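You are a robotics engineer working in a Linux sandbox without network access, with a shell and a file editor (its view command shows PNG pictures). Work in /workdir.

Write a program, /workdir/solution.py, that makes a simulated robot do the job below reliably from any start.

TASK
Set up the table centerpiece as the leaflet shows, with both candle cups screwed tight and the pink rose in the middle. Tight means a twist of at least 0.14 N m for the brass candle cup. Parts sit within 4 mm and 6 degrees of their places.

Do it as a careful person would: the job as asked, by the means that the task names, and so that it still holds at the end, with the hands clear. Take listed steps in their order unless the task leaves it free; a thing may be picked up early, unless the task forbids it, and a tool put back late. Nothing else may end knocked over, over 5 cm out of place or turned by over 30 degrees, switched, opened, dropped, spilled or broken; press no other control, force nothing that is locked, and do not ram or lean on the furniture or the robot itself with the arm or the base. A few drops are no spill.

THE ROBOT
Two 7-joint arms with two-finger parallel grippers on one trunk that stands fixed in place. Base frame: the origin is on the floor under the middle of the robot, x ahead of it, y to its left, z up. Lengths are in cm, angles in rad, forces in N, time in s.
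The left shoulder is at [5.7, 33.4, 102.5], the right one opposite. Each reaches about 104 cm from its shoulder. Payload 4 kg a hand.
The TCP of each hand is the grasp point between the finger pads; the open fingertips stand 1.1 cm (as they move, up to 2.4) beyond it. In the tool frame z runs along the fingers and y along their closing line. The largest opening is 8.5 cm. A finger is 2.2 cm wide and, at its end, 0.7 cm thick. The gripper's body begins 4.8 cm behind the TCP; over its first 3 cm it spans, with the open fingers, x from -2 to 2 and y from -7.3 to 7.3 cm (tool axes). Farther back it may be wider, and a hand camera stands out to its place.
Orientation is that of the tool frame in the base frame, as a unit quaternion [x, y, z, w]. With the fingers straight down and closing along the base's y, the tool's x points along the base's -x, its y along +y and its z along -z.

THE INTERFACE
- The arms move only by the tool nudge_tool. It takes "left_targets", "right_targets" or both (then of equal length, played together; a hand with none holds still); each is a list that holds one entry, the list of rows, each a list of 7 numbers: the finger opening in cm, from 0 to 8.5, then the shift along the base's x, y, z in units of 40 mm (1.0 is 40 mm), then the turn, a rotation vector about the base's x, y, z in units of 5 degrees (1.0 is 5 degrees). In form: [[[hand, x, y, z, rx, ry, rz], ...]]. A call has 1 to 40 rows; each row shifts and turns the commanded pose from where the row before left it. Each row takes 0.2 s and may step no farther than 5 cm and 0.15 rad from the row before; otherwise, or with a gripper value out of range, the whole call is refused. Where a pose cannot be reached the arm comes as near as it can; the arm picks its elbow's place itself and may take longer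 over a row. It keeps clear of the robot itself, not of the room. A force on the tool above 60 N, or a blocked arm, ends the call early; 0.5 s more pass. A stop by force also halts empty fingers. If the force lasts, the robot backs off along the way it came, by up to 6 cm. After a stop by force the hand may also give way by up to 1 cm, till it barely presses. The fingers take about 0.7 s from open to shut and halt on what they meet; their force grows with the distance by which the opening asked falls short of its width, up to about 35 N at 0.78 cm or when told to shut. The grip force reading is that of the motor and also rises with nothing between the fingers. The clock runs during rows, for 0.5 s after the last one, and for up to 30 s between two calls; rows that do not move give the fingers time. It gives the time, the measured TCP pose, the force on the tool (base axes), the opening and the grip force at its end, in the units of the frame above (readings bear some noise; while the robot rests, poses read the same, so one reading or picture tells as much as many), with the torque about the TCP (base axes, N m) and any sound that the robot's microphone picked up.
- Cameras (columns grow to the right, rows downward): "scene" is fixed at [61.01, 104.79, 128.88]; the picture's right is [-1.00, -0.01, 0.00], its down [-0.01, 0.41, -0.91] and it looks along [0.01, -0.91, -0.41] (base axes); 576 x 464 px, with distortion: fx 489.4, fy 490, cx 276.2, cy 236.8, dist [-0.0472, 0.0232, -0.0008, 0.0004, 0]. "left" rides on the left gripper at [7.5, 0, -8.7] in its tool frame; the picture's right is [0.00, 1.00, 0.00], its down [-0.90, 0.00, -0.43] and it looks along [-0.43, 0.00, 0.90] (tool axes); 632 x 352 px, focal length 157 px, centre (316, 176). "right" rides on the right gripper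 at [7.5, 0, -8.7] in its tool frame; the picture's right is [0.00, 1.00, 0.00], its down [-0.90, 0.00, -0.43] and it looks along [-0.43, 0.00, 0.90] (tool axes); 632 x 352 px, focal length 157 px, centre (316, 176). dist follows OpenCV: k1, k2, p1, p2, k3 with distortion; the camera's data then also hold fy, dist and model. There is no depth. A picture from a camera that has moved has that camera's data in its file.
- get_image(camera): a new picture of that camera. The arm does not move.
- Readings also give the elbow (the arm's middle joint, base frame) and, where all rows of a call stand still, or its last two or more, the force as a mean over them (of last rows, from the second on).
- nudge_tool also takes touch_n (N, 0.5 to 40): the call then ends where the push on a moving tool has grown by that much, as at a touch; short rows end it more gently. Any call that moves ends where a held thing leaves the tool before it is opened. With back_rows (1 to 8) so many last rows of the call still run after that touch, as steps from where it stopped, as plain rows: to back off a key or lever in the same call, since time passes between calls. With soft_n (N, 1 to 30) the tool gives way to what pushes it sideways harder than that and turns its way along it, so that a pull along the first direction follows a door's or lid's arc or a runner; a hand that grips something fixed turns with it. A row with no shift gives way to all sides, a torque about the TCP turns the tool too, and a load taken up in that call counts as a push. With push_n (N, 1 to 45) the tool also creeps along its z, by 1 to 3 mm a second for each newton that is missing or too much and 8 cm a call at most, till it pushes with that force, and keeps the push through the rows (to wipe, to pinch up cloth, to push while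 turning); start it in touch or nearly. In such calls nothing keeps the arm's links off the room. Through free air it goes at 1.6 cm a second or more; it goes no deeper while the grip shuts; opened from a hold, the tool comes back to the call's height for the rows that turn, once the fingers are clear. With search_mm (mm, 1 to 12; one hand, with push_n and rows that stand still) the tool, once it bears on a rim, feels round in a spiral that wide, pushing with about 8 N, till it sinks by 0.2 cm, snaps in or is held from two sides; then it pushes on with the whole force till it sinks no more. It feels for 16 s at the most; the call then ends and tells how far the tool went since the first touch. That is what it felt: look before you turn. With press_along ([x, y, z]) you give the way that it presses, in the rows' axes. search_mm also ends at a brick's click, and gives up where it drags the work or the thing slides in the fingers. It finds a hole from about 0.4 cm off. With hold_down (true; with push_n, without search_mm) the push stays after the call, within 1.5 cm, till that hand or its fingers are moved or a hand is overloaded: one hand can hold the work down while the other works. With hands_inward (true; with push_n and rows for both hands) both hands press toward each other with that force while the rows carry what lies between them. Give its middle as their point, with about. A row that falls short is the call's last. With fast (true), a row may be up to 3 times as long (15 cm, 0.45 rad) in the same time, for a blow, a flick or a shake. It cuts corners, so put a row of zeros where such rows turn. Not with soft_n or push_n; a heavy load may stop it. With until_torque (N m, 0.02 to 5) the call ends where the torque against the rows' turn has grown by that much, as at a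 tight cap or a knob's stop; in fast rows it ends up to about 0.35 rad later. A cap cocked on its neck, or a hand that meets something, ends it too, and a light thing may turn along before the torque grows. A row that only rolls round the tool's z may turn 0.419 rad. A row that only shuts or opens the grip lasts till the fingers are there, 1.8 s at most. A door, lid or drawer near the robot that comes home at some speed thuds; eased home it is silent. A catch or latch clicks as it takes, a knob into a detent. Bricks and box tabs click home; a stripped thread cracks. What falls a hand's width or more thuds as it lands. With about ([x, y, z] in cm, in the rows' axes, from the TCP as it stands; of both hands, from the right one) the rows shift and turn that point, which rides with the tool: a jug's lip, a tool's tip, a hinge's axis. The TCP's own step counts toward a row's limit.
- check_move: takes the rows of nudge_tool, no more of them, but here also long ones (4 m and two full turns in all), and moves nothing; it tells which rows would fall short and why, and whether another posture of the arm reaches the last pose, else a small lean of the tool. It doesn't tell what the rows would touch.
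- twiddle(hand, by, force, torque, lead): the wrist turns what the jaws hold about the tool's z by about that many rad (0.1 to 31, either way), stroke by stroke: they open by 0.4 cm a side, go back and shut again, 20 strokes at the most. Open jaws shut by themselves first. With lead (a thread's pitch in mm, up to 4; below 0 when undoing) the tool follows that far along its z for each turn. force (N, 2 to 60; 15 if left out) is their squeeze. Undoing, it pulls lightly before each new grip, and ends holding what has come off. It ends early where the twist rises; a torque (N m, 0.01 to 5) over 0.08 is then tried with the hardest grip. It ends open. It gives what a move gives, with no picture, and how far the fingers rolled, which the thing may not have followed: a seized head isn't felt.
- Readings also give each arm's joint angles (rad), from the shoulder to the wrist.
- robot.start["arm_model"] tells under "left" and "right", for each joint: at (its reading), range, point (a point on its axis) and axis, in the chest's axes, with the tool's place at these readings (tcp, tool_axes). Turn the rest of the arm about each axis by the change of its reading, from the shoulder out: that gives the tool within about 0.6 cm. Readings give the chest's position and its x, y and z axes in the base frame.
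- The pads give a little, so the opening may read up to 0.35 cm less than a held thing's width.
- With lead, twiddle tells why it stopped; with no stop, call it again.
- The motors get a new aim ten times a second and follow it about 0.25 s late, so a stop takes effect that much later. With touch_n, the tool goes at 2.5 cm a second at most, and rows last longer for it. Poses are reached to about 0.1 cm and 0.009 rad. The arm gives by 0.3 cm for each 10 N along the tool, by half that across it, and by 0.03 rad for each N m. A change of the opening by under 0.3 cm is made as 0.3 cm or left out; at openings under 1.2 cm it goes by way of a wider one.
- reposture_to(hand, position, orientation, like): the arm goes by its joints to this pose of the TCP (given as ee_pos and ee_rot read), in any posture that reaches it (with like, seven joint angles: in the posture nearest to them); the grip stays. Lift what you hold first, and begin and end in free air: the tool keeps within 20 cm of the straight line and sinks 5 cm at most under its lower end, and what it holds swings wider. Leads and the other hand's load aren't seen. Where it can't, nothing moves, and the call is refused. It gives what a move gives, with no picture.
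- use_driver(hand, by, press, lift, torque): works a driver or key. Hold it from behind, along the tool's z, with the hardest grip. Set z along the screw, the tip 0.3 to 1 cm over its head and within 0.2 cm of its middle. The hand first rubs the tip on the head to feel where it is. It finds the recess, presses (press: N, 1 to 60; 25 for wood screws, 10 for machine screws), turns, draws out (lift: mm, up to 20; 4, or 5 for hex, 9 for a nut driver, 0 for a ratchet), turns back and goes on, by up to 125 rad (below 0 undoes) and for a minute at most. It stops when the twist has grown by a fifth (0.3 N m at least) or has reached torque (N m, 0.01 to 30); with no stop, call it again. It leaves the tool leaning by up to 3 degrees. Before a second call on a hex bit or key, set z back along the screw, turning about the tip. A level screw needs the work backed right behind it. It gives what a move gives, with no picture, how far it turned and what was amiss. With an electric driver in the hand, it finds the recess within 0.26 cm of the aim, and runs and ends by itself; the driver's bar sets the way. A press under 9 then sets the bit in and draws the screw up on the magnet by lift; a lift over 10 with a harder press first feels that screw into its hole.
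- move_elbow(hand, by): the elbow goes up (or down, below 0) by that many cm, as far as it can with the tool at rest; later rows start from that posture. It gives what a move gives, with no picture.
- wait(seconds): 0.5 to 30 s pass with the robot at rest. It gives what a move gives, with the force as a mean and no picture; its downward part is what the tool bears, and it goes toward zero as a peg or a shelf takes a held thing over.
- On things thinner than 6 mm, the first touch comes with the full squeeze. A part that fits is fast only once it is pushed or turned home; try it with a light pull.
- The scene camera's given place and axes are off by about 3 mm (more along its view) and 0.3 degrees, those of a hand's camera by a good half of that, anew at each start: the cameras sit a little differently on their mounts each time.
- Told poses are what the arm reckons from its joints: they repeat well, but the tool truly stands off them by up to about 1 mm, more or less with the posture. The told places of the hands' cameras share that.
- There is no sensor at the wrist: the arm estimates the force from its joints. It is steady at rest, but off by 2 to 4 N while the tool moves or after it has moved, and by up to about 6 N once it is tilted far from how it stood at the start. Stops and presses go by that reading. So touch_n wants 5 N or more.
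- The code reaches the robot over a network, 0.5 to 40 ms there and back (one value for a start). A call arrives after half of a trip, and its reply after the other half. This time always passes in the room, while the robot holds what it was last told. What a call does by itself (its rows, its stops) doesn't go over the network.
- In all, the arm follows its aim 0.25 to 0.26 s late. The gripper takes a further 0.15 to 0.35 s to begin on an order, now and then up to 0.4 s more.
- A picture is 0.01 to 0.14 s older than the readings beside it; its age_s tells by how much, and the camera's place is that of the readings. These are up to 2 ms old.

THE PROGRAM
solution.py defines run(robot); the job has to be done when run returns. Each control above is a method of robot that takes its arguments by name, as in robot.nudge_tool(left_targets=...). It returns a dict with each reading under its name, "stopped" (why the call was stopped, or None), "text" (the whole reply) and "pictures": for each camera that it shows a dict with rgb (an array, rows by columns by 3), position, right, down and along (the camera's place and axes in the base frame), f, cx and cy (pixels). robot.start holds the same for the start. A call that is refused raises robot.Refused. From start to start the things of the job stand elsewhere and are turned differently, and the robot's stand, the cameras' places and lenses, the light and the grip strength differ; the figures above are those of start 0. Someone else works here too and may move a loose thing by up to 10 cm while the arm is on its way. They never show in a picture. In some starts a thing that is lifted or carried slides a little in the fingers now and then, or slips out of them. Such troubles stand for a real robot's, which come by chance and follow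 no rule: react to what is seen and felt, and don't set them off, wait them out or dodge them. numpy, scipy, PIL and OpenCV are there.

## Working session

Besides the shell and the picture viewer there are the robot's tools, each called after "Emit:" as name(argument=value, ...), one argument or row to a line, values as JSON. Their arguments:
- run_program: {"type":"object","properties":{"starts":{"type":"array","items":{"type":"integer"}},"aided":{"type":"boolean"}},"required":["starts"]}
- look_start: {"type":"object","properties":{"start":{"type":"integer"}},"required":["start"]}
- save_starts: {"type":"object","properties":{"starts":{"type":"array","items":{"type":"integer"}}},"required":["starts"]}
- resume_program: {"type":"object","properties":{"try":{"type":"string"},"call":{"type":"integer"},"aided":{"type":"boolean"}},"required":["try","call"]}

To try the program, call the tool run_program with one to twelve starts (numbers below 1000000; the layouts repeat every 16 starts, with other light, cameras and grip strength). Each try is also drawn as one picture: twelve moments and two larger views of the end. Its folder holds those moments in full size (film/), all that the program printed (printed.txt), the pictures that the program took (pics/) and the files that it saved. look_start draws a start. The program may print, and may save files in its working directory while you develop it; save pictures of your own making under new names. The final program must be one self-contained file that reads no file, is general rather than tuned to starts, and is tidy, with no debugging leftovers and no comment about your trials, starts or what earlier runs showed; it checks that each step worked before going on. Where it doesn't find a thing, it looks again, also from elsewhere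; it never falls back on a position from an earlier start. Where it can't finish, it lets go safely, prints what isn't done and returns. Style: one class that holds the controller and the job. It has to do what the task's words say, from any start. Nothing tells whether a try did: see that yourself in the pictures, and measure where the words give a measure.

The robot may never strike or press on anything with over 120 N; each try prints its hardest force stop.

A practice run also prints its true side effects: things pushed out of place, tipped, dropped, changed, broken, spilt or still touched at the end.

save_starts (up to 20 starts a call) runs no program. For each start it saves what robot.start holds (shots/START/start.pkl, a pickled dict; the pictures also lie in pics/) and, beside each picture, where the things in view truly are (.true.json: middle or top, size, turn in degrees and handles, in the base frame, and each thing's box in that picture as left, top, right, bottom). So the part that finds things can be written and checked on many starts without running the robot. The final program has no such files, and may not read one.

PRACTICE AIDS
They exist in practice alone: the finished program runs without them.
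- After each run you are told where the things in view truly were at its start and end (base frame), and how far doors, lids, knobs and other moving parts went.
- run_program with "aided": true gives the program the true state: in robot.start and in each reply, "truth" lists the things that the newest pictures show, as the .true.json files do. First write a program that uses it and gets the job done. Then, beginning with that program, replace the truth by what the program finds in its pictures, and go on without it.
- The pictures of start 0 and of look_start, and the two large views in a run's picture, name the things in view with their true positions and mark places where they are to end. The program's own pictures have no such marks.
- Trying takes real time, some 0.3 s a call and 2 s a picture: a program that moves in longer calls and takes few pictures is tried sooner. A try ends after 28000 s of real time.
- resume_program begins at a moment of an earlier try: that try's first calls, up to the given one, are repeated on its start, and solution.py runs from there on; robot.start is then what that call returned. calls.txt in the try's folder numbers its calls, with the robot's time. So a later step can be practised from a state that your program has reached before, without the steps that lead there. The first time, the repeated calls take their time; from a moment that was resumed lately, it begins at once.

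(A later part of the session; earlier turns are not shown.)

```bash
cd /workdir && sed -n 1,380p src/c_job.py
```

```text
# ---------------------------------------------------------------- ways to hold and to mount the parts

# For each kind, in the leaflet's order: its places along the base, the heights over the table of its foot when
# it is home and when it first meets its seat, the opening that clears it, and the openings read while it is held.
STEPS = {
    "cup": Record(places=STUDS, home=BOARD, entry=4.5, opening=4.8, widths=(2.5, 3.4)),
    "tube": Record(places=HOLES, home=1.2, entry=BOARD, opening=4.0, widths=(1.7, 2.5)),
    "candle": Record(places=STUDS, home=5.0, entry=7.3, opening=3.8, widths=(1.1, 2.4)),
    "rose": Record(places=HOLES, home=1.7, entry=10.0, opening=3.0, widths=(0.12, 0.9)),
}
THREAD_DEPTH, THREAD_PITCH = 0.4, 0.135
TIGHT = 0.2


def grasps(kind):
    """Ways to hold a part: the tool's pose in the part's frame, a cost, and the arc of a screwing stroke.

    The pads meet the part's axis at a height, with the fingertips a bite beyond it and the tool at a lean to it.
    """
    if kind == "cup":
        strokes = ((0, 180, 0), (0, 90, 1), (15, 120, 0.5), (15, 60, 1.5), (28, 75, 1.2), (28, 45, 2.2),
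                   (40, 50, 2.5), (48, 40, 3.5))
        ways = [(1.6 + 0.9 * np.cos(np.radians(lean)) + 1.1 * np.sin(np.radians(lean)), lean, 0.9, cost, arc)
                for lean, arc, cost in strokes]
    elif kind == "tube":
        ways = [(6.8, 15, 1.2, 0, 0), (6.8, 30, 1.2, 0.3, 0), (6.8, 45, 1.2, 0.6, 0), (6.8, 62, 1.2, 0.6, 0),
                (7.0, 76, 1.2, 1, 0), (7.0, 76, 0.55, 3, 0), (7.3, 88, 0.75, 2, 0)]
    elif kind == "candle":
        ways = [(11, 28, 1.2, 1, 0), (9.5, 45, 1.2, 0.3, 0), (8.5, 60, 1.2, 0, 0), (8.5, 74, 1.2, 0.2, 0),
                (10.5, 82, 0.9, 1.2, 0), (8, 87, 0.6, 2.5, 0)]
    else:
        ways = [(height, lean, bite, a + b + c, 0)
                for height, a in ((12, 0), (12.8, 0.8), (10.5, 0.8), (8.5, 4), (6.8, 6))
                for lean, b in ((72, 0.6), (84, 0), (94, 0.5), (102, 1.5)) for bite, c in ((0.9, 0), (0.5, 1.5))]
    tip = fingertip(np.mean(STEPS[kind].widths))
    return [Record(tool=shift(z=height) @ aim(0, np.radians(lean)) @ turn(Z, roll) @ shift(z=bite - tip),
                   cost=cost + (0.7 if roll else 0), arc=np.radians(arc))
            for height, lean, bite, cost, arc in ways for roll in ((0, np.pi) if lean else (0,))]


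def part_balls(kind):
    """Balls that cover a part, in its own frame."""
    balls = []
    for radius, low, high in PARTS[kind].drums:
        if high - low < radius:
            balls += [(*point, 0.3) for point in ring(radius - 0.3, (low + high) / 2, 20)]
        else:
            inset = min(radius, (high - low) / 2)
            count = int((high - low - 2 * inset) / max(radius, 0.6)) + 2
            balls += [(0, 0, z, radius) for z in np.linspace(low + inset, high - inset, count)]
    return np.array(balls)


def look_pose(x, y, azimuth, lean, height=31.0):
    return shift(x, y, TABLE + height) @ aim(np.radians(azimuth), np.radians(lean))


REST = {"left": look_pose(42, 50, 5, 15, 33), "right": look_pose(42, -30, 15, 12, 33)}
SURVEY = {"right": ((46, -20, 17, 28), (60, -22, 10, 22), (58, -4, 20, 25), (44, -2, -25, 20), (42, -24, 30, 14)),
          "left": ((50, 38, 0, 28), (43, 20, -45, 18), (58, 26, -45, 28), (68, 8, -20, 22), (80, 22, -15, 28),
                   (88, 38, 0, 35), (78, 48, -20, 35), (64, 48, -45, 32))}
# The robot's own mast and shoulder plate, and the side of the room that the elbows keep out of.
KEEP_OUT = [block(shift(-5, 0, 100), (12, 12, 100)), block(shift(0, 0, 60), (17, 48, 16)),
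            block(shift(50, -98, 100), (100, 50, 100))]
MOUNT_SPREADS = {"left": np.repeat([0.2, 0.003], 3), "right": np.repeat([0.2, 0.003], 3),
                 "scene": np.array([0.3, 0.3, 0.6, 0.006, 0.006, 0.006])}
AZIMUTHS = np.radians(np.arange(0, 360, 12))


class Centerpiece:
    """Finds the parts, plans and drives both arms, and mounts one part after the other.

    A step that goes wrong raises RuntimeError; the table is then looked over again and the work goes on.
    """

    def __init__(self, robot):
        self.robot, self.state = robot, robot.start
        self.opening = {hand: min(self.state[hand + "_width"], 8.5) for hand in HANDS}
        self.corrections = {camera: np.eye(4) for camera in MOUNT_SPREADS}
        self.furnishings, self.loose, self.mounted = [], [], {}
        self.held = None
        self.surveys = 0

    # ------------------------------------------------------------ readings and plain moves

    def tcp(self, hand):
        return pose_of(self.state, hand)

    def joints(self, hand):
        return np.array(self.state[hand + "_joint angles"])

    def holds(self, hand):
        return self.held is not None and self.held.hand == hand

    def call(self, control, **arguments):
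        """Runs one of the robot's controls and checks that a held part is still held."""
        self.state = getattr(self.robot, control)(**arguments)
        if self.held:
            hand, part = self.held.hand, self.held.part
            part.pose = self.tcp(hand) @ self.held.hold
            if self.state[hand + "_width"] < STEPS[part.kind].widths[0]:
                self.held = None
                raise RuntimeError(f"the {part.kind} slipped out of the fingers")

    def move(self, hand, keys, stride=3.0, sweep=0.11, **guards):
        """Goes through key poses in straight lines; tells whether one of the guards ended the move."""
        for stops in (list(keys), [keys[-1]]):
            path = through([self.tcp(hand)] + stops, stride, sweep)
            steps, vectors = difference(path[:-1], path[1:])
            rows = np.column_stack([np.full(len(steps), self.opening[hand]), steps / 4, np.degrees(vectors) / 5])
            for batch in np.array_split(rows, (len(rows) + 39) // 40):
                self.call("nudge_tool", **{hand + "_targets": [batch.tolist()]}, **guards)
                if self.state["stopped"] and guards:
                    return True
                if self.state["stopped"]:
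                    raise RuntimeError(f"the {hand} arm was stopped: {self.state['stopped']}")
            step, vector = difference(self.tcp(hand), keys[-1])
            if length(step) < 0.7 and length(vector) < 0.07:
                return False
        raise RuntimeError(f"the {hand} arm fell short")

    def grip(self, hand, opening):
        self.opening[hand] = float(opening)
        self.call("nudge_tool", **{hand + "_targets": [[[float(opening), 0, 0, 0, 0, 0, 0]] * 2]})

    # ------------------------------------------------------------ what is where

    @property
    def base(self):
        return self.furnishings[0]

    def place_of(self, kind, spot):
        return self.base.pose @ shift(spot, 0, STEPS[kind].home)

    def standing(self):
        """All things but the one in a hand."""
        return self.furnishings + self.loose + list(self.mounted.values())

    def occluders(self):
        return [(thing, solid) for thing in self.standing() for solid in solids_of(thing)]

    def obstacles(self, ignore=()):
        solids = [solid for thing, solid in self.occluders() if not any(thing is other for other in ignore)]
        return KEEP_OUT + (solids or [block(shift(70, 15, TABLE), (40, 60, 22))])

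    def tool_balls(self, hand):
        """Balls that cover a hand as it is now, with what it holds."""
        balls = hand_balls(self.state[hand + "_width"])
        if self.holds(hand):
            balls = np.concatenate([balls, carried(self.held.hold, part_balls(self.held.part.kind))])
        return balls

    # ------------------------------------------------------------ planning

    @staticmethod
    def strain(hand, track, path, solids):
        """How awkward joint tracks are; infinite where one falls short, nears a limit or brushes a solid."""
        frames = forward(hand, track)
        links = link_balls(frames)
        room = joint_room(track).min(-1)
        gap = np.minimum(clearance(links, solids), (links[..., Z] - links[..., 3]).min(-1) - TABLE).min(-1)
        jump = np.abs(np.diff(track, axis=-2)).max((-1, -2))
        sound = ((length(frames[7][..., :3, 3] - path[..., :3, 3]).max(-1) < 0.2) & (gap > 1) & (jump < 0.45)
                 & (room > np.minimum(0.13, joint_room(track[..., 0, :]) - 0.02)))
        cost = (3 * ramp(room, 0.5, 0.13) + ramp(gap, 6, 1) + 2 * ramp(jump, 0.2, 0.45)
                + 0.25 * np.abs(track[..., [2, 4]]).max(-2).sum(-1))
        return np.where(sound, cost, np.inf)

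    def routes(self, hand, keys, groups, opening, solids, costs=0.0, margin=0.25, keep=4):
        """The cheapest route of each group, out of candidates given as stacks of key poses."""
        keys = np.stack(np.broadcast_arrays(*keys))
        balls = hand_balls(opening)
        costs = np.broadcast_to(costs, groups.shape)
        reach = length(wrist_offset(hand, keys))
        chosen = np.flatnonzero((reach.max(0) < REACH) & (reach.min(0) > 28) & np.isfinite(costs))
        for key in keys:
            cover = carried(key[chosen], balls)
            clear = (cover[..., Z] - cover[..., 3]).min(-1) > TABLE + 0.2
            clear[clear] = clearance(cover[clear], solids) > margin
            chosen = chosen[clear]
        if not len(chosen):
            return {}
        gap = clearance(carried(through(keys[:, chosen], 2.5, 0.25), balls), solids).min(-1)
        offset, work = wrist_offset(hand, keys[0, chosen]), keys[0, chosen]
        facing = (unit(offset[:, :2]) * (work[:, :2, X] + work[:, :2, Z])).sum(-1)
        costs = costs[chosen] + 4 * ramp(gap, margin + 1.5, margin) ** 2 + 0.4 * (1 - facing) + ramp(
            reach.max(0)[chosen], REACH - 3, REACH)
        order = [i for i in np.argsort(costs) if gap[i] > margin]
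        order = [i for group in np.unique(groups) for i in [i for i in order if groups[chosen[i]] == group][:keep]]
        if not order:
            return {}
        chosen, costs = chosen[order], costs[order]
        paths = through(keys[:, chosen], 2.5, 0.12)
        postures = np.stack([inverse(hand, paths[:, 0], swivel, flip)
                             for swivel in (-0.5, 0, 0.5, 1.0) for flip in (1, -1)], 1)
        which, how = np.nonzero(joint_room(postures) > 0.2)
        if not len(which):
            return {}
        tracks = follow(hand, postures[which, how], paths[which])
        totals = costs[which] + self.strain(hand, tracks, paths[which], solids)
        best = {}
        for k in np.argsort(totals):
            i = chosen[which[k]]
            if np.isfinite(totals[k]) and groups[i] not in best:
                best[groups[i]] = Record(hand=hand, index=i, cost=totals[k], keys=keys[:, i], path=paths[which[k]],
                                         track=tracks[k], opening=opening)
        return best

    @staticmethod
    def hovering(hand, pose):
        """A route of a single pose, with the elbow on top."""
        return Record(hand=hand, path=pose[None], track=follow(hand, inverse(hand, pose, 0.0, 1), pose[None]))

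    def around(self, hand, ignore=()):
        """The obstacles for one arm while the other rests."""
        other = OTHER[hand]
        return self.obstacles(ignore) + arm_solids(other, self.hovering(other, REST[other]).track[0])

    def pick_routes(self, hand, part, ways, ignore=()):
        """For each way to hold a part, the best route: look, look closer, grasp, lift."""
        others = [solid for thing in self.loose + self.furnishings[3:] for solid in solids_of(thing)
                  if not any(thing is other for other in (part, *ignore))]
        rise = shift(z=np.arange(0.4, 9, 0.4)) @ part.pose
        if clearance(carried(rise, part_balls(part.kind)), others).min() < -0.3:
            return {}
        turns = turn(Z, AZIMUTHS)
        grasp = (part.pose @ turns @ np.array([way.tool for way in ways])[:, None]).reshape(-1, 4, 4)
        near = grasp @ shift(z=-6)
        groups = np.repeat(np.arange(len(ways)), len(turns))
        opening = STEPS[part.kind].opening
        crowded = clearance(carried(grasp, hand_balls(opening)), solids_of(part)) < 0.15
        return self.routes(hand, [shift(z=7) @ near, near, grasp, shift(z=9) @ grasp], groups, opening,
                           self.around(hand, (part, *ignore)), np.where(crowded, np.inf, 0))

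    def set_routes(self, hand, kind, ways, target, spot, ignore=()):
        """For each way to hold a part, the best route to a place: above, home, (stroke,) back, up."""
        step = STEPS[kind]
        rise = 4.0 if spot is None else step.entry - step.home + 2.5
        others = [solid for thing in self.loose for solid in solids_of(thing)
                  if not any(thing is other for other in ignore)]
        if clearance(carried(shift(z=np.arange(0, rise + 4)) @ target, part_balls(kind)), others).min() < 0.4:
            return {}
        turns = turn(Z, AZIMUTHS)
        tools = np.array([way.tool for way in ways])[:, None]
        home = (target @ turns @ tools).reshape(-1, 4, 4)
        above = shift(z=rise + 4) @ home
        if spot is not None:
            home = shift(z=np.repeat([self.short_of_home(kind, way.tool) for way in ways], len(turns))) @ home
        keys = [above, home]
        if kind == "cup" and spot is not None:
            arcs = np.array([way.arc for way in ways])[:, None]
            keys += [(target @ turn(Z, AZIMUTHS - share * arcs) @ tools).reshape(-1, 4, 4) for share in (0.5, 1, 0.5, 0)]
        back = home @ shift(z=-6)
        routes = self.routes(hand, keys + [back, shift(z=5) @ back], np.repeat(np.arange(len(ways)), len(turns)),
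                             step.opening, self.around(hand, ignore))
        for group, route in routes.items():
            route.spot, route.target, route.arc = spot, target, ways[group].arc
        return routes

    @staticmethod
    def short_of_home(kind, tool):
        """How far a rose that is held low on its stem has to slide by itself, as the fingers stay over the tube."""
        pads = place(tool, np.array([[0, 0, 1.5]]))[0, Z]
        return max(10.2 - pads, 0) if kind == "rose" else 0.0

    def open_spots(self, part):
        spots = [spot for spot in STEPS[part.kind].places if (part.kind, spot) not in self.mounted]
        return [spot for spot in spots if part.kind != "rose" or part.pink == (spot == 0)]

    def plans(self, parts, targets, ignore=()):
        """The best grasp and routes for each part, hand and target; a target is a pose and its spot on the base."""
        kind, found = parts[0].kind, []
        ways = grasps(kind)
        for hand in HANDS:
            picks = [self.pick_routes(hand, part, ways, ignore) for part in parts]
            usable = sorted({group for routes in picks for group in routes})
            for target, spot in targets if usable else ():
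                leaving = parts if len(parts) == 1 else []
                sets = self.set_routes(hand, kind, [ways[i] for i in usable], target, spot, (*ignore, *leaving))
                for part, routes in zip(parts, picks):
                    options = [(routes[i].cost + sets[k].cost + ways[i].cost, i, k) for k, i in enumerate(usable)
                               if i in routes and k in sets and (spot is None or spot in self.open_spots(part))]
                    if options:
                        cost, i, k = min(options)
                        found.append(Record(part=part, cost=cost, way=ways[i], pick=routes[i], set=sets[k]))
        return sorted(found, key=lambda plan: plan.cost)

    def free_places(self, part):
        """Poses in which a part could wait on a bare patch of the table, the roomiest first."""
        points = place(self.base.pose, grid(np.arange(-24, 46, 3), np.arange(-18, 19, 2), [0]))
        poses = shift(*points.T)
        if part.kind in ("rose", "candle"):
            lean, radius = (83.5, 0.3) if part.kind == "rose" else (91, 1.05)
            lying = turn(Z, np.radians(np.arange(0, 360, 15))) @ shift(-9, 0, radius) @ turn(Y, np.radians(lean))
            poses = (poses[:, None] @ self.base.pose @ shift(*-self.base.pose[:3, 3] @ self.base.pose[:3, :3])
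                     @ lying).reshape(-1, 4, 4)
        balls = carried(poses, part_balls(part.kind)[::-3])
        room = np.minimum(clearance(balls, self.obstacles([part])), 7)
        bare = share_at(self.bare, np.concatenate([balls[..., :2], np.full_like(balls[..., :1], TABLE)], -1)).min(-1)
        middles = balls[..., :2].mean(-2)
        costs = np.where((bare > 0.6) & (room > 1.8), length(middles - [55, 10]) / 15 - room, np.inf)
        found = []
        while len(found) < 10 and np.isfinite(costs.min()):
            k = costs.argmin()
            found.append((poses[k], None))
            costs[(length(middles - middles[k]) < 7) & (poses[:, :3, Z] @ poses[k, :3, Z] > 0.7)] = np.inf
        return found

    def choose(self, kind):
        """The next part to move and how: to its place on the base, or else out of the way or into better reach."""
        parts = [part for part in self.loose if part.kind == kind and self.open_spots(part)]
        if not parts:
            raise RuntimeError(f"no {kind} is in sight")
        spots = sorted({spot for part in parts for spot in self.open_spots(part)})
        targets = [(self.place_of(kind, spot), spot) for spot in spots]
        plans = self.plans(parts, targets)
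        if plans:
            # The part whose best plan is the most awkward goes first, while there is the most room.
            best = [next(plan for plan in plans if plan.part is part) for part in parts
                    if any(plan.part is part for plan in plans)]
            part = max(best, key=lambda plan: plan.cost).part
            return min((plan for plan in plans if plan.part is part),
                       key=lambda plan: plan.cost - 0.05 * plan.set.target[X, 3])
        ends = np.array([part.pose[:3, 3] for part in parts] + [target[:3, 3] for target, _ in targets])

        def remoteness(thing):
            return min(distance(solid, ends).min() for solid in solids_of(thing))

        others = sorted((thing for thing in self.loose if thing.kind != kind), key=remoteness)[:3]
        for thing in itertools.chain((other for other in others if self.plans(parts, targets, [other])), parts, others):
            plans = self.plans([thing], self.free_places(thing))
            if plans:
                return plans[0]
        raise RuntimeError(f"no {kind} can be brought to its place")

    # ------------------------------------------------------------ travelling

    @staticmethod
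    def passable(path, balls, solids, margin):
        """Whether the tool keeps a margin along a path, or at least gains room from both of its ends on."""
        cover = carried(path, balls)
        gaps = np.minimum(clearance(cover, solids), (cover[..., Z] - cover[..., 3]).min(-1) - TABLE)
        run = np.concatenate([[0], np.cumsum(length(np.diff(path[:, :3, 3], axis=0)))])
        needed = np.minimum(gaps[0] + 0.1 * (run - 4).clip(0), gaps[-1] + 0.1 * (run[-1] - run - 4).clip(0)) - 0.2
        return (gaps > np.minimum(needed, margin)).all()

    def straight_way(self, route, solids):
        """Key poses that lead up, across and down to a route and leave the arm in a good posture for it, or None."""
        hand, goal = route.hand, route.path[0]
        here, onward = self.tcp(hand), np.concatenate([route.path[:1], route.path])
        planned = self.strain(hand, np.concatenate([route.track[:1], route.track]), onward, solids)
        for level in max(here[Z, 3], goal[Z, 3]) + np.array([0, 4, 8, 13, 19, 26]):
            keys = [raised(hand, here, level), raised(hand, goal, level), goal]
            path = through([here] + keys)
            if self.passable(path, self.tool_balls(hand), solids, 2.5):
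                track = follow(hand, self.joints(hand), path)
                if (np.isfinite(self.strain(hand, track, path, solids))
                        and self.strain(hand, follow(hand, track[-1], onward), onward, solids) < planned + 0.6):
                    return keys
        return None

    def swinging_way(self, route, solids, extra):
        """Two poses high over the table and the joint angles to swing to between them, or None."""
        hand, goal = route.hand, route.path[0]
        here = self.tcp(hand)
        level = max(here[Z, 3], goal[Z, 3], TABLE + 28) + extra
        up, down = through([here, raised(hand, here, level)]), through([goal, raised(hand, goal, level)])
        rise, descent = follow(hand, self.joints(hand), up), follow(hand, route.track[0], down)
        swing = np.linspace(rise[-1], descent[-1], 40)
        path = forward(hand, swing)[7]
        line = np.linspace(path[0, :3, 3], path[-1, :3, 3], 40)
        sound = (length(path[:, None, :3, 3] - line).min(-1).max() < 18 and path[:, Z, 3].min() > level - 4.5
                 and self.passable(np.concatenate([up, path, down[::-1]]), self.tool_balls(hand), solids, 3.0)
                 and all(np.isfinite(self.strain(hand, track, poses, solids))
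                         for track, poses in ((rise, up), (swing, path), (descent, down))))
        return (up[-1], down[-1], descent[-1]) if sound else None

    def go(self, route):
```

```bash
cd /workdir && sed -n 380,760p src/c_job.py
```

```text
    def go(self, route):
        """Brings a hand to the start of a route if there is a clear way; tells whether there was one."""
        hand = route.hand
        solids = self.obstacles() + arm_solids(OTHER[hand], self.joints(OTHER[hand]))
        keys = self.straight_way(route, solids)
        if keys:
            self.move(hand, keys)
            return True
        for extra in (0, 5, 10, 16):
            way = self.swinging_way(route, solids, extra)
            if way:
                start, end, joints = way
                self.move(hand, [start])
                try:
                    self.call("reposture_to", hand=hand, position=end[:3, 3].tolist(), like=joints.tolist(),
                              orientation=Rotation.from_matrix(end[:3, :3]).as_quat().tolist())
                except self.robot.Refused:
                    continue
                if self.state["stopped"]:
                    raise RuntimeError(f"the {hand} arm was stopped: {self.state['stopped']}")
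                self.move(hand, [route.path[0]])
                return True
        return False

    def travel(self, route):
        """Brings a hand to the start of a route, if need be by way of easy postures high over the table."""
        hand = route.hand
        for x, y, azimuth in ((52, 20, 0), (45, 38, 0), (52, 25, -40), (60, 30, 30)):
            if self.go(route):
                return
            self.go(self.hovering(hand, look_pose(x, y * SIDE[hand], azimuth * SIDE[hand], 25, 42)))
        raise RuntimeError(f"the {hand} arm has no clear way")

    def rest(self, hand):
        """Takes a hand out of the way, and first the other one if that bars it."""
        route = self.hovering(hand, shift(z=6 * self.holds(hand)) @ REST[hand])
        if length(self.tcp(hand)[:3, 3] - route.path[0, :3, 3]) > 1 and not self.go(route):
            self.go(self.hovering(OTHER[hand], shift(z=6 * self.holds(OTHER[hand])) @ REST[OTHER[hand]]))
            self.travel(route)

    # ------------------------------------------------------------ looking

    def view(self, camera):
        picture = self.robot.get_image(camera=camera)["pictures"][camera]
        balls = [arm_balls(hand, self.joints(hand), hand_balls(self.state[hand + "_width"])) for hand in HANDS]
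        return make_view(camera, picture, np.concatenate(balls), self.corrections[camera])

    def tour(self):
        """Pictures of the whole table from both hands; each later tour stands a little elsewhere and lower."""
        views = []
        aside = (0, 0) if not self.surveys else 4 * np.array([np.cos(2.4 * self.surveys), np.sin(2.4 * self.surveys)])
        for hand in ("right", "left"):
            self.rest(OTHER[hand])
            for x, y, azimuth, lean in SURVEY[hand]:
                heights = np.array([25, 28, 31, 36, 42] if self.surveys else [31, 31])
                poses = np.array([look_pose(x + aside[0], y + aside[1], azimuth, lean, height) for height in heights])
                solids = self.around(hand)
                gaps = clearance(carried(poses, self.tool_balls(hand)), solids)
                routes = self.routes(hand, [poses, poses], np.zeros(len(poses), int), 8.5, solids,
                                     np.where(gaps > 3, heights / 10, np.inf))
                if routes:
                    self.travel(routes[0])
                    self.call("wait", seconds=0.5)
                    views.append(self.view(hand))
        self.rest("left")
        self.surveys += 1
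        return views + [self.view("scene")]

    @staticmethod
    def slack(thing, spread=1.0):
        """How far a thing at rest may be off: boards and upright parts only slide, others may also tilt."""
        if thing.kind not in PARTS:
            return thing.pose, np.array([spread, spread, 0.02, 1e-4, 1e-4, spread / 15])
        middle = thing.pose @ shift(z=np.mean(PARTS[thing.kind].shows))
        if abs(thing.pose[Z, Z]) < 0.995:
            return middle, spread * np.array([1, 1, 1, 0.1, 0.1, 1e-4])
        tilt = 0.02 if thing.kind == "rose" else 0.003
        return middle, np.array([spread, spread, 0.03, tilt, tilt, 1e-4])

    def stand(self, part):
        """Gives an upright part the height of what it stands on."""
        if part.pose[Z, Z] > 0.995:
            ground = np.append(part.pose[:2, 3], TABLE + 1)
            sunk = [distance(solids_of(board)[0], ground) < 0 for board in self.furnishings[:3]]
            floor = {"rose": 0.6, "cup": BOARD}.get(part.kind, 1.2)
            if not (sunk[0] and part.kind != "cup"):
                part.pose[Z, 3] = TABLE + floor * any(sunk)
        elif part.pose[Z, Z] < -0.995:
            part.pose[Z, 3] = TABLE + PARTS[part.kind].drums[-1][2]

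    def survey(self):
        """Looks the table over and finds the furnishings, the mounted parts and the loose ones anew."""
        views = self.tour()
        found = find_furnishings(views)
        if min(thing.score for thing in found) < 0.25:
            raise RuntimeError("the base, a rack or the leaflet is not in sight")
        if self.furnishings and found[0].pose[:3, X] @ self.base.pose[:3, X] < 0:
            found[0].pose = found[0].pose @ turn(Z, np.pi)
        self.furnishings, self.loose = found, []
        boards = found[:3]
        spreads = {camera: spread / (3 if self.surveys > 1 else 1) for camera, spread in MOUNT_SPREADS.items()}
        refine(boards, views, [pair for pair in self.occluders() if pair[0].kind not in PARTS],
               [self.slack(board, 2) for board in boards], (6, 4, 3, 2, 2), spreads)
        for (kind, spot), part in self.mounted.items():
            part.pose = self.place_of(kind, spot)
        for key in [key for key, part in self.mounted.items() if not self.sits(part, views)]:
            del self.mounted[key]
        for kind, step in STEPS.items():
            wanted = len(step.places) - sum(part.kind == kind for part in self.mounted.values())
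            wanted -= self.held is not None and self.held.part.kind == kind
            self.loose += self.find(kind, wanted, views) if wanted else []
        corrections = refine(boards + self.loose, views, self.occluders(),
                             [self.slack(thing) for thing in boards + self.loose], (3, 2, 2), spreads)
        if self.surveys == 1:
            self.corrections = corrections
        floor = np.array([[*ROOM[0, :2], TABLE], [*ROOM[1, :2], TABLE + CELL]])
        self.bare = vote(views, "grey", floor, [solids_of(board)[0] for board in boards])
        self.bare.share = ndimage.minimum_filter(ndimage.median_filter(self.bare.share, (5, 5, 1)), (9, 9, 1))
        count = len(self.loose) + len(self.mounted) + (self.held is not None)
        return count == sum(len(step.places) for step in STEPS.values())

    def find(self, kind, wanted, views):
        solids = [solid for thing, solid in self.occluders() if thing.kind not in PARTS or thing.kind == kind]
        found = []
        for part in find_parts(views, kind, wanted + 1, solids):
            self.stand(part)
            refine([part], views, self.occluders(), [self.slack(part)], (4, 3, 2, 2))
            middle = place(part.pose, np.array([[0, 0, np.mean(PARTS[kind].shows)]]))
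            twin = any(distance(solids_of(other)[0], middle)[0] < 0.7 for other in found)
            if part.score > 0.3 and part.support > 0.35 and part.score + part.support > 0.9 and not twin:
                part.pink = kind == "rose" and seen_share(views, "pink", head_points(part.pose)) > 0.25
                found.append(part)
        return sorted(found, key=lambda part: -part.score)[:wanted]

    def sits(self, part, views):
        """Whether the pictures show a mounted part in its place."""
        home, part.pose = part.pose, part.pose.copy()
        refine([part], views, self.occluders(), [(home, np.array([0.1, 0.1, 0.5, 0.07, 0.07, 1e-4]))], (6, 4, 3, 2, 2))
        seen, part.pose = np.linalg.inv(home) @ part.pose, home
        return part.support > 0.25 and length(seen[:3, 3]) < 0.6 and seen[Z, Z] > np.cos(np.radians(7))

    def sight(self, part, views):
        """Corrects a loose part's pose from close pictures."""
        before = part.pose
        refine([part], views, self.occluders(), [self.slack(part, 0.3)], (6, 4, 3, 2))
        if part.support < 0.35:
            part.pose = before
            raise RuntimeError(f"the {part.kind} is no longer where it was")

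    def watch(self, route):
        """Sends the free hand to where its camera sees a held part and its place from the side; tells if it did."""
        hand = OTHER[route.hand]
        kind = self.held.part.kind
        target = route.target[:3, 3] + [0, 0, STEPS[kind].entry - STEPS[kind].home + 4]
        options = grid(AZIMUTHS, np.radians([45, 60, 75]), (15, 21, 28, 38))
        poses = shift(*target) @ aim(options[:, 0], options[:, 1]) @ shift(z=-options[:, 2])
        lenses = place(poses, np.array([[7.5, 0, -8.7]]))
        sight = target + (lenses - target) * np.linspace(0.1, 0.9, 24)[:, None]
        tool = carried(shift(z=-4) @ route.path[0], hand_balls(self.state[route.hand + "_width"]))
        hidden = (length(sight[:, :, None] - tool[:, :3]) < tool[:, 3] + 0.5).any((1, 2))
        for thing, solid in self.occluders():
            hidden |= distance(solid, sight).min(-1) < 0.3
        sideways = np.abs(unit(lenses[:, 0] - target) @ route.path[0, :3, Y])
        solids = self.obstacles() + [solid for joints in route.track[::5] for solid in arm_solids(route.hand, joints)]
        found = self.routes(hand, [poses, poses], np.arange(len(poses)) // 12, self.opening[hand], solids,
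                            options[:, 2] / 10 + 3 * (1 - sideways) + 4 * hidden, margin=5)
        return any(self.go(post) for post in sorted(found.values(), key=lambda post: post.cost))

    def gauge(self, cameras):
        """Measures where the base is and how the held part sits; tells whether that has slid in the fingers."""
        hand, part = self.held.hand, self.held.part
        views = [self.view(camera) for camera in cameras]
        spreads = {camera: np.repeat([0.1, 0.001], 3) for camera in cameras if camera != hand}
        slack = (self.tcp(hand) @ shift(z=1.3), np.array([0.5, 0.04, 0.5, 0.008, 0.15, 0.008]))
        assumed = part.pose
        refine([part, self.base], views, self.occluders(), [slack, self.slack(self.base, 0.1)],
               (8, 6, 4, 3, 2, 2), spreads)
        part.seen = part.pose
        if self.base.support < 0.4:
            raise RuntimeError("the base is no longer where it was")
        ends = grid([0], [0], (0, PARTS[part.kind].drums[-1][2]))
        slid = length(place(part.pose, ends) - place(assumed, ends)).max() > 0.45
        if slid:
            self.held.hold = np.linalg.inv(self.tcp(hand)) @ part.pose
        part.pose = self.tcp(hand) @ self.held.hold
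        return slid

    # ------------------------------------------------------------ the steps of the job

    def pick(self, plan):
        route, part = plan.pick, plan.part
        hand, step = route.hand, STEPS[part.kind]
        self.rest(OTHER[hand])
        if abs(self.opening[hand] - step.opening) > 0.1:
            self.grip(hand, step.opening)
        self.travel(route)
        tool = np.linalg.inv(part.pose) @ route.keys[2]
        views = [self.view(hand), self.view("scene")]
        self.sight(part, views)
        self.move(hand, [part.pose @ tool @ shift(z=-6)], stride=2)
        closest = self.view(hand)
        self.sight(part, views[:1] + [closest, self.view("scene")])
        grasp = part.pose @ tool
        self.move(hand, [grasp @ shift(z=-4.5)], stride=1)
        if self.move(hand, [grasp], stride=0.5, touch_n=9) and length(self.tcp(hand)[:3, 3] - grasp[:3, 3]) > 0.3:
            self.move(hand, [grasp @ shift(z=-6)], stride=1.5)
            raise RuntimeError(f"the fingers met something on their way to the {part.kind}")
        self.grip(hand, 0)
        if not step.widths[0] < self.state[hand + "_width"] < step.widths[1]:
            self.grip(hand, step.opening)
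            self.move(hand, [grasp @ shift(z=-6)], stride=1.5)
            raise RuntimeError(f"the fingers did not close on the {part.kind}")
        self.loose = [other for other in self.loose if other is not part]
        # The jaws have centred the part between them.
        hold = np.linalg.inv(self.tcp(hand)) @ part.pose
        axis = hold[:3, Z] * [1, 0, 1]
        hold[:3, :3] = spin(np.cross(hold[:3, Z], unit(axis)))[:3, :3] @ hold[:3, :3]
        hold[:3, 3] = (np.linalg.inv(self.tcp(hand)) @ grasp @ np.linalg.inv(tool))[:3, 3] * [1, 0, 1]
        self.held = Record(hand=hand, part=part, hold=hold, failures=0, aside=plan.set.spot is None)
        self.move(hand, [shift(z=4) @ self.tcp(hand)], stride=0.8)
        self.move(hand, [shift(z=9) @ grasp], stride=1.5)

    def route_for_held(self, wish=None):
        """The best route for the held part as it sits now: to the base, or else to a bare patch of the table."""
        hand, part = self.held.hand, self.held.part
        tool = np.linalg.inv(self.held.hold)
        arcs = (180, 120, 90, 75, 60, 45, 35) if part.kind == "cup" else (0,)
        ways = [Record(tool=tool, arc=np.radians(arc), cost=120 / max(arc, 1)) for arc in arcs]
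        spots = [] if self.held.aside or self.held.failures > 1 else self.open_spots(part)
        wished = [] if wish is None else [(wish.target if wish.spot is None else self.place_of(part.kind, wish.spot),
                                           wish.spot)]
        for targets in (wished, [(self.place_of(part.kind, spot), spot) for spot in spots], None):
            found = [(route.cost + ways[group].cost, route)
                     for target, spot in (self.free_places(part) if targets is None else targets)
                     for group, route in self.set_routes(hand, part.kind, ways, target, spot).items()]
            if found:
                return min(found, key=lambda pair: pair[0])[1]
        raise RuntimeError(f"there is no place within reach for the held {part.kind}")

    def tool_over(self, target, like):
        """The tool pose, close to another, that puts the held part in a target pose whatever its own turn."""
        pose = like @ self.held.hold
        tilt = np.cross(pose[:3, Z], target[:3, Z])
        pose = spin(unit(tilt) * np.arctan2(length(tilt), pose[:3, Z] @ target[:3, Z])) @ pose
        pose[:3, 3] = target[:3, 3]
        return pose @ np.linalg.inv(self.held.hold)

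    def let_go(self, hand, part):
        self.held = None
        if self.opening[hand] == 0:
            self.grip(hand, STEPS[part.kind].opening)
        back = self.tcp(hand) @ shift(z=-6)
        self.move(hand, [back], stride=1.2)
        self.move(hand, [shift(z=5) @ back])

    def put_aside(self, route):
        hand, part = self.held.hand, self.held.part
        self.travel(route)
        self.move(hand, [self.tool_over(shift(z=2) @ route.target, route.keys[1])], stride=1, touch_n=8)
        self.move(hand, [self.tool_over(shift(z=-0.05) @ route.target, route.keys[1])], stride=0.2, touch_n=5)
        self.let_go(hand, part)
        self.loose.append(part)
        self.sight(part, [self.view(hand), self.view("scene")])

    def insert(self, route, cameras):
        """Lowers the held part into its seat, feeling round where it lands on the rim."""
        hand, part = self.held.hand, self.held.part
        kind, step = part.kind, STEPS[part.kind]

        def over(height, aside=(0, 0)):
            return self.tool_over(self.base.pose @ shift(route.spot + aside[0], aside[1], height), route.keys[1])

        self.gauge(cameras)
        self.move(hand, [over(step.entry + 3)], stride=1, touch_n=9)
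        for aside in [(0, 0), (0, 0), *ring(0.4 if kind == "rose" else 0.2, 0, 6)[[0, 3, 1, 4, 2, 5], :2]]:
            for _ in range(3):
                self.move(hand, [over(step.entry + 1.2, aside)], stride=0.6, touch_n=9)
                if not self.gauge(cameras):
                    break
            self.move(hand, [over(step.entry + 0.5, aside)], stride=0.4, touch_n=9)
            short = self.short_of_home(kind, np.linalg.inv(self.held.hold))
            depth = step.home + (THREAD_DEPTH if kind == "cup" else short)
            self.move(hand, [over(depth - (0 if short else 0.3), aside)], stride=0.2, touch_n=5.5)
            if part.pose[Z, 3] - self.base.pose[Z, 3] < depth + (1.5 if kind == "rose" else 0.3):
                return
            self.move(hand, [shift(z=step.entry + 2 + self.base.pose[Z, 3] - part.pose[Z, 3]) @ self.tcp(hand)], stride=0.5)
        self.held.failures += 1
        self.move(hand, [over(step.entry + 6)], stride=1)
        raise RuntimeError(f"the {kind} does not go into its place")

    def mount(self, route):
        hand, part = self.held.hand, self.held.part
        self.travel(route)
        cameras = [hand, "scene"] + ([OTHER[hand]] if self.watch(route) else [])
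        self.insert(route, cameras)
        self.held = None
        if part.kind == "cup":
            self.screw(hand, part, route.arc)
        self.let_go(hand, part)
        part.pose = self.place_of(part.kind, route.spot)
        self.mounted[part.kind, route.spot] = part
        if not self.sits(part, [self.view(camera) for camera in cameras]):
            raise RuntimeError(f"the {part.kind} was not seen in its place")

    def twist(self, hand, axis):
        """The torque on the tool about an upright axis, anticlockwise from above."""
        lever = (self.tcp(hand)[:3, 3] - axis) / 100
        return self.state[hand + "_ft_torque"][Z] + np.cross(lever, self.state[hand + "_ft_force"])[Z]

    def screw(self, hand, cup, arc):
        """Turns a cup down its stud stroke by stroke, till it resists a twist.

        The torque reading drifts while the arm moves, so the twist is taken as its drop when the fingers open.
        """
        start, axis = self.tcp(hand), cup.pose[:3, 3]
        turned = 0.0

        def angle():
            change = self.tcp(hand)[:3, :3] @ start[:3, :3].T
            return arc / 2 + wrap(np.arctan2(change[X, Y], change[X, X]) - arc / 2)

        def swing(end, **guards):
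            begin = angle()
            angles = np.linspace(begin, end, int(abs(end - begin) / 0.105) + 2)[1:]
            drop = np.minimum((turned + (angles - begin).clip(0)) * THREAD_PITCH / (2 * np.pi), THREAD_DEPTH)
            self.move(hand, shift(*axis) @ shift(z=-drop) @ turn(Z, -angles) @ shift(*-axis) @ start, sweep=0.14, **guards)
            return angle() - begin

        for _ in range(int(20 * np.pi / arc) + 10):
            turned += swing(arc, until_torque=0.35)
            twist = self.twist(hand, axis)
            self.grip(hand, STEPS["cup"].opening - 0.6)
            if twist - self.twist(hand, axis) > TIGHT and turned > 5.5 * np.pi:
                return
            if angle() > arc - 0.25:
                swing(0)
            self.grip(hand, 0)
            if turned > 8 * np.pi:
                return

    def missing(self):
        return [(kind, spot) for kind, step in STEPS.items() for spot in step.places if (kind, spot) not in self.mounted]

    def advance(self):
        """Moves one part."""
        wish = None
        if not self.held:
            plan = self.choose(self.missing()[0][0])
            self.pick(plan)
            wish = plan.set
        self.rest(OTHER[self.held.hand])
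        route = self.route_for_held(wish)
        if route.spot is None:
            self.put_aside(route)
        else:
            self.mount(route)

    def work(self):
        setbacks, known = 0, False
        while setbacks < 12:
            try:
                if not known:
                    known = self.survey() or self.survey() or True
                if not self.missing():
                    break
                self.advance()
                known = bool(self.missing())
            except (RuntimeError, self.robot.Refused) as trouble:
                print(f"Setback: {trouble}.")
                setbacks, known = setbacks + 1, False
        if self.missing():
            print("Not done: " + ", ".join(f"the {kind} at {spot:+.1f} cm" for kind, spot in self.missing()) + ".")
        else:
            print("The centerpiece is set up.")


def run(robot):
    Centerpiece(robot).work()
```

```bash
cd /workdir && cat mk.sh dev/trace.py dev/lib.py dev/lg.sh dev/t7.py dev/t6.py dev/par.sh; ls runs | tail -30; ls data
```

```text
cd /workdir; if [ "$1" = final ]; then cat src/*.py > solution.py; else cat src/*.py dev/trace.py > solution.py; fi; python -m py_compile solution.py && echo ok


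# ================= development tracer (not part of the final program)
import pickle as _pk, time as _tm, traceback as _tb, functools as _ft
np.set_printoptions(precision=2, suppress=True, linewidth=200)
_NAMES={'cup':'cup','tube':'tube','candle':'taper','rose':'silk','base':'base','rack':'holder','leaflet':'leaf'}
_MID={'cup':1.85,'tube':4.4,'candle':7.5,'rose':8.8,'base':2.25,'rack':1.8,'leaflet':13.25}
_log=open('log.txt','w',buffering=1)
_G=Record(c=None,truth=None,n=0,calls=0,depth=0)
def L(*a):
    print('%6.1f #%d'%(_G.c.state['time'] if _G.c else 0,_G.calls),' '*_G.depth,*a,file=_log)
def _err(t):
    T=[u for u in (_G.truth or []) if _NAMES[t.kind] in u['name']]
    c=place(t.pose,np.array([[0,0,_MID[t.kind]]]))[0]
    tilt=np.degrees(np.arccos(np.clip(t.pose[2,2],-1,1)))
    s='%s@%s t%.1f'%(t.kind,c,tilt)
    if T:
        u=min(T,key=lambda u:length(c-u['centre']))
        a=tilt-u.get('tilt',0) if t.kind in PARTS else (np.degrees(np.arctan2(t.pose[1,0],t.pose[0,0]))-u['yaw']+45)%90-45
        s+=' ERR%s %.1f'%(c-u['centre'],a)
    return s+' sup%.2f'%getattr(t,'support',-1)
class _Robot:
    def __init__(s,r): s.r=r; s.start=r.start; s.Refused=r.Refused
    def __getattr__(s,name):
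        def f(**k):
            out=getattr(s.r,name)(**k); _G.calls+=1
            if out.get('truth') and name=='get_image':
                new={u['name']+str(np.round(u['centre'],-1)):u for u in out['truth']}
                _G.truth=(_G.truth if _G.stamp==_G.c.state['time'] and _G.truth else [])+list(out['truth']); _G.stamp=_G.c.state['time']
            if name=='get_image':
                _G.n+=1
                pic=out['pictures'][k['camera']]
                _G.pics.append(dict(pic,cam=k['camera'],state={a:b for a,b in _G.c.state.items() if a not in('pictures','text','truth')},truth=out.get('truth'),n=_G.n))
                L('pic',_G.n,k['camera'])
            else:
                h=k.get('hand') or ('left' if 'left_targets' in k else 'right' if 'right_targets' in k else None)
                if h:
                    ex={a:b for a,b in k.items() if a in('touch_n','until_torque','push_n','search_mm','soft_n')}
                    rows=len(k[h+'_targets'][0]) if h+'_targets' in k else name
                    print('%6.1f #%d'%(out['time'],_G.calls),' '*_G.depth,'.',h[0],rows,ex or '',np.array(out[h+'_ee_pos']),'w%.2f'%out[h+'_width'],'F',np.array(out[h+'_ft_force']).round(1),'T',np.array(out[h+'_ft_torque']),(out['stopped'] or '')[:60],out.get('sound') or '',file=_log)
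            return out
        return f
_G.stamp=None;_G.pics=[]
def _wrap(name,after=None,before=None):
    f=getattr(Centerpiece,name)
    @_ft.wraps(f)
    def g(self,*a,**k):
        L('>',name,before(self,*a,**k) if before else ''); _G.depth+=1; t=_tm.process_time()
        try: r=f(self,*a,**k)
        except Exception as e:
            _G.depth-=1; L('!',name,repr(e),after(self,None,*a,**k) if after and name in('sight','gauge') and (name=='sight' or self.held) else ''); raise
        _G.depth-=1
        if after: L('<',name,after(self,r,*a,**k),'cpu%.1f'%(_tm.process_time()-t))
        return r
    setattr(Centerpiece,name,g)
def _way(w): return 'h%.1f t%.0f'%(place(w,np.array([[0,0,1.4]]))[0,2],np.degrees(np.arccos(np.clip(-w[2,2],-1,1))))
def _snap(self):
    _pk.dump(dict(F=self.furnishings,loose=self.loose,mounted=self.mounted,held=self.held,corr=self.corrections,bare=getattr(self,'bare',None),n=_G.n,opening=self.opening,
        state={a:b for a,b in self.state.items() if a not in('pictures','text','truth')}),open('snap%04d.pkl'%_G.calls,'wb'))
    return ''
_wrap('survey',lambda s,r,*a,**k:str(r)+_snap(s)+''.join('\n        '+_err(t)+(' P' if getattr(t,'pink',0) else '')+' sc%.2f'%getattr(t,'score',0) for t in s.standing()))
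_wrap('choose',lambda s,r,k:'%s %s -> %s %s c%.1f arc%.0f'%(r.pick.hand,_err(r.part),r.set.spot,_way(r.way.tool),r.cost,np.degrees(r.way.arc)),lambda s,k:k+_snap(s))
_wrap('sight',lambda s,r,p,*a,**k:_err(p),lambda s,*a,**k:_snap(s))
_wrap('sits',lambda s,r,p,*a,**k:str(r)+' '+_err(p),lambda s,*a,**k:_snap(s))
_wrap('gauge',lambda s,r,*a,**k:str(r)+' '+_err(s.held.part)+' '+_way(np.linalg.inv(s.held.hold))+' | seen '+_err(Record(kind=s.held.part.kind,pose=s.held.part.seen))+' | '+_err(s.base),lambda s,*a,**k:_snap(s))
_wrap('watch',lambda s,r,*a,**k:r)
_wrap('route_for_held',lambda s,r,*a,**k:'%s c%.1f arc%.0f'%(r.spot,r.cost,np.degrees(r.arc)))
_wrap('twist',lambda s,r,*a:'%.3f'%r)
for _n in('pick','mount','put_aside','screw','let_go'): _wrap(_n)
def run(robot):
    _G.c=c=Centerpiece(_Robot(robot))
    try: c.work()
    except Exception: print(_tb.format_exc()[-900:])
    finally:
        _pk.dump(_G.pics,open('views.pkl','wb'))
        print('t=%.0f calls=%d'%(c.state['time'],_G.calls))
import pickle,time,glob,sys,os
import numpy as np
np.set_printoptions(precision=2,suppress=True,linewidth=170)
SRC=''.join(open(f).read() for f in sorted(glob.glob('/workdir/src/*.py')))
open('/tmp/sol_%d.py'%os.getpid(),'w').write(SRC)
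exec(compile(SRC,'/tmp/sol_%d.py'%os.getpid(),'exec'))
def robot_balls(st): return np.concatenate([arm_balls(h,np.array(st[h+'_joint angles']),hand_balls(st[h+'_width'])) for h in HANDS])
def load(s):
    d=pickle.load(open(f'/workdir/data/s{s}.pkl','rb'))
    return [make_view(v['cam'],v,robot_balls(v['state']),np.eye(4)) for v in d['views']],d['truth']
def u8(c): return (np.clip(c*185,0,255)[...,::-1]).astype(np.uint8).copy()
def sheet(ims,cols,out='/workdir/v/a.png'):
    H=max(i.shape[0] for i in ims);W=max(i.shape[1] for i in ims)
    ims=[cv2.copyMakeBorder(i,0,H-i.shape[0],0,W-i.shape[1],0) for i in ims]
    while len(ims)%cols: ims.append(0*ims[0])
    cv2.imwrite(out,np.vstack([np.hstack(ims[i:i+cols]) for i in range(0,len(ims),cols)]))
def run_dir(n): return glob.glob('/workdir/runs/%s*'%n)[0]
def run_pics(n): return {p['n']:p for p in pickle.load(open(run_dir(n)+'/views.pkl','rb'))}
def run_snap(n,k=None):
    fs=sorted(glob.glob(run_dir(n)+'/snap*.pkl'))
    if k is not None: fs=[f for f in fs if int(f[-8:-4])<=k]
    return pickle.load(open(fs[-1],'rb'))
def pview(p,corr=None): return make_view(p['cam'],p,robot_balls(p['state']),np.eye(4) if corr is None else corr[p['cam']])
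def overlay(v,things,centre,half=12,size=400,solids=(),reach=3):
    c=project(v,np.array([centre]))[0];d=local(v.pose,np.array([centre]))[0,2];r=half*v.lens[0,0]/d;k=size/(2*r)
    M=np.array([[k,0,size/2-k*c[0]],[0,k,size/2-k*c[1]]]);im=cv2.warpAffine(u8(v.colour),M,(size,size),flags=cv2.INTER_CUBIC)
    P=lambda q:tuple(np.round((M@np.r_[q,1])*8).astype(int))
    for t in things:
        for col,pts,n in contour(v,t):
            for q in project(v,pts): cv2.circle(im,P(q),4,(255,128,0),-1,cv2.LINE_AA,3)
        e=edges(v,t,list(solids),reach)
        for row,q in zip(e,project(v,e[:,:3])):
            cv2.circle(im,P(q),8,(0,255,0),-1,cv2.LINE_AA,3)
            if row[6]>.2: cv2.circle(im,P(q+row[3:5]*row[5]),8,(0,0,255),-1,cv2.LINE_AA,3)
    return im
class Fake:
    Refused=KeyError
    def __init__(s,st): s.start=st
def revive(r,k):
    S=run_snap(r,k);c=Centerpiece(Fake(S['state']))
    c.furnishings,c.loose,c.mounted,c.held,c.corrections,c.bare,c.opening=[S[x] for x in('F','loose','mounted','held','corr','bare','opening')]
    c.surveys=1;c.n=S['n'];return c
# lg.sh run from to [all] : compact log between robot times
f=$(ls -d /workdir/runs/$1*|head -1)/log.txt
awk -v a=$2 -v b=$3 '{ if ($2 ~ /^#/) t=$1; if (t>=a && t<=b) print }' $f | grep -v ' pic ' | if [ "$4" = all ]; then grep -v ' > \(sight\|gauge\|twist\|sits\|watch\|route_for\)'; else grep -v ' \. [lr] \| > \|^        [a-z]*@'; fi | sed 's/  */ /g; s/\[ /[/g; s/ \]/]/g; s/ cpu[0-9.]*//' | cut -c1-230
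# offline planning test on the fitted layouts
from lib import *
class Fake:
    Refused=KeyError
    def __init__(s,st): s.start=st
for s in map(int,sys.argv[1:]):
    st=pickle.load(open(f'/workdir/shots/{s}/start.pkl','rb'));c=Centerpiece(Fake(st))
    F,A,C=pickle.load(open(f'/workdir/data/fit{s}.pkl','rb'));V,T=load(s);V=V[1:]
    c.furnishings,c.loose=F,A
    for p in A: p.pink=p.kind=='rose' and seen_share(V,'pink',head_points(p.pose))>.25
    floor = np.array([[*ROOM[0, :2], TABLE], [*ROOM[1, :2], TABLE + CELL]])
    c.bare = vote(V, "grey", floor, [solids_of(b)[0] for b in F[:3]]);c.bare.share = ndimage.minimum_filter(ndimage.median_filter(c.bare.share, (5, 5, 1)), (9, 9, 1))
    out=[];t0=time.time()
    for _ in range(14):
        if not c.missing(): break
        try: p=c.choose(c.missing()[0][0])
        except RuntimeError as e: out.append('FAIL '+str(e));break
        w=p.way.tool;h=place(w,np.array([[0,0,1.4]]))[0,2]
        out.append('%s%s%s %s h%.0f t%.0f%s c%.1f'%(p.part.kind[:3],'P'*bool(p.part.pink),'*ASIDE' if p.set.spot is None else '%+.0f'%p.set.spot,p.pick.hand[0],h,np.degrees(np.arccos(-w[2,2])),'' if w[0,0]+w[2,0]>0 else 'd',p.cost))
        p.part.pose=p.set.target
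        if p.set.spot is not None: c.loose=[x for x in c.loose if x is not p.part];c.mounted[p.part.kind,p.set.spot]=p.part
    print(s,'%.0fs'%(time.time()-t0),' | '.join(out),flush=True)
from t5 import *
MOUNTS={'left':np.array([.2]*3+[.003]*3),'right':np.array([.2]*3+[.003]*3),'scene':np.array([.3,.3,.6]+[.006]*3)}
def owned(th): return [(t,s) for t in th for s in solids_of(t)]
def slack(t):
    if t.kind not in PARTS: return t.pose,np.array([2,2,.02,1e-4,1e-4,.1])
    mid=t.pose@shift(z=np.mean(PARTS[t.kind].shows))
    if abs(t.pose[2,2])>.99: return mid,np.array([1,1,.05,*[.02 if t.kind=='rose' else .004]*2,1e-4])
    return mid,np.array([1,1,1,.1,.1,1e-4])
def settle(t,F):
    if t.pose[2,2]>.99:
        inrack=any(f.kind=='rack' and distance(solids_of(f)[0],np.r_[t.pose[:2,3],TABLE+2])<0 for f in F)
        t.pose[2,3]=TABLE+inrack*{'rose':.6}.get(t.kind,1.2)
    if t.pose[2,2]<-.99: t.pose[2,3]=TABLE+17.6
if __name__=='__main__':
  E=[]
  for s in map(int,sys.argv[1:]):
    V,T=load(s);V=V[1:];t0=time.time()
    F=find_furnishings(V);S=[x for f in F for x in solids_of(f)];B=F[:3]
    refine(B,V,owned(F),[slack(b) for b in B],(6,4,3,2,2),MOUNTS)
    out=[];A=[]
    for k in PARTS:
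        P=find_parts(V,k,PARTS[k].count+1+(k=='rose'),S)
        for p in P:
            settle(p,F);refine([p],V,owned(F),[slack(p)],(4,3,2,2))
            ex='' if k!='rose' else ',h%.2f,p%.2f'%(seen_share(V,'petals',head_points(p.pose)),seen_share(V,'pink',head_points(p.pose)))
            e=length(err(p,T)[:3])
            if k=='rose' or p is P[-1] or p is P[-2]: out.append(f'{k[0:2]} {p.score:.2f},{p.support:.2f},{p.matched:.0f}{ex}({e:.1f})'+(str(p.pose[:3,3].round()) if e>5 and p.score>.35 else ''))
        A+=P[:PARTS[k].count]
    C=refine(B+A,V,owned(F+A),[slack(b) for b in B+A],(3,2,2),MOUNTS)
    print(s,'%.0fs'%(time.time()-t0),' '.join(out),flush=True)
    E+=[(s,t.kind,err(t,T),t.support) for t in B+A]
    pickle.dump((F,A,C),open(f'/workdir/data/fit{s}.pkl','wb'))
  pickle.dump(E,open(f'/tmp/E{sys.argv[1]}.pkl','wb'))
cd /workdir/dev; (OMP_NUM_THREADS=1 OPENBLAS_NUM_THREADS=1 python $1 0 1 2 3 4 5 6 7 > /tmp/o1 2>&1 & OMP_NUM_THREADS=1 OPENBLAS_NUM_THREADS=1 python $1 8 9 10 11 12 13 14 15 > /tmp/o2 2>&1; wait); cat /tmp/o1 /tmp/o2
013_start6
013_start7
014_start6
015_start0
015_start1
015_start10
015_start11
015_start2
015_start3
015_start4
015_start5
015_start6
015_start7
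015_start8
015_start9
016_start12
016_start13
016_start14
016_start15
017_start0
018_start0
019_start0
019_start3
020_start3
021_start3
022_start3
023_start3
024_start3
025_start3
026_start3
fit0.pkl
fit1.pkl
fit10.pkl
fit11.pkl
fit12.pkl
fit13.pkl
fit14.pkl
fit15.pkl
fit2.pkl
fit3.pkl
fit4.pkl
fit5.pkl
fit6.pkl
fit7.pkl
fit8.pkl
fit9.pkl
s0.pkl
s1.pkl
s10.pkl
s11.pkl
s12.pkl
s13.pkl
s14.pkl
s15.pkl
s2.pkl
s3.pkl
s4.pkl
s5.pkl
s6.pkl
s7.pkl
s8.pkl
s9.pkl
```

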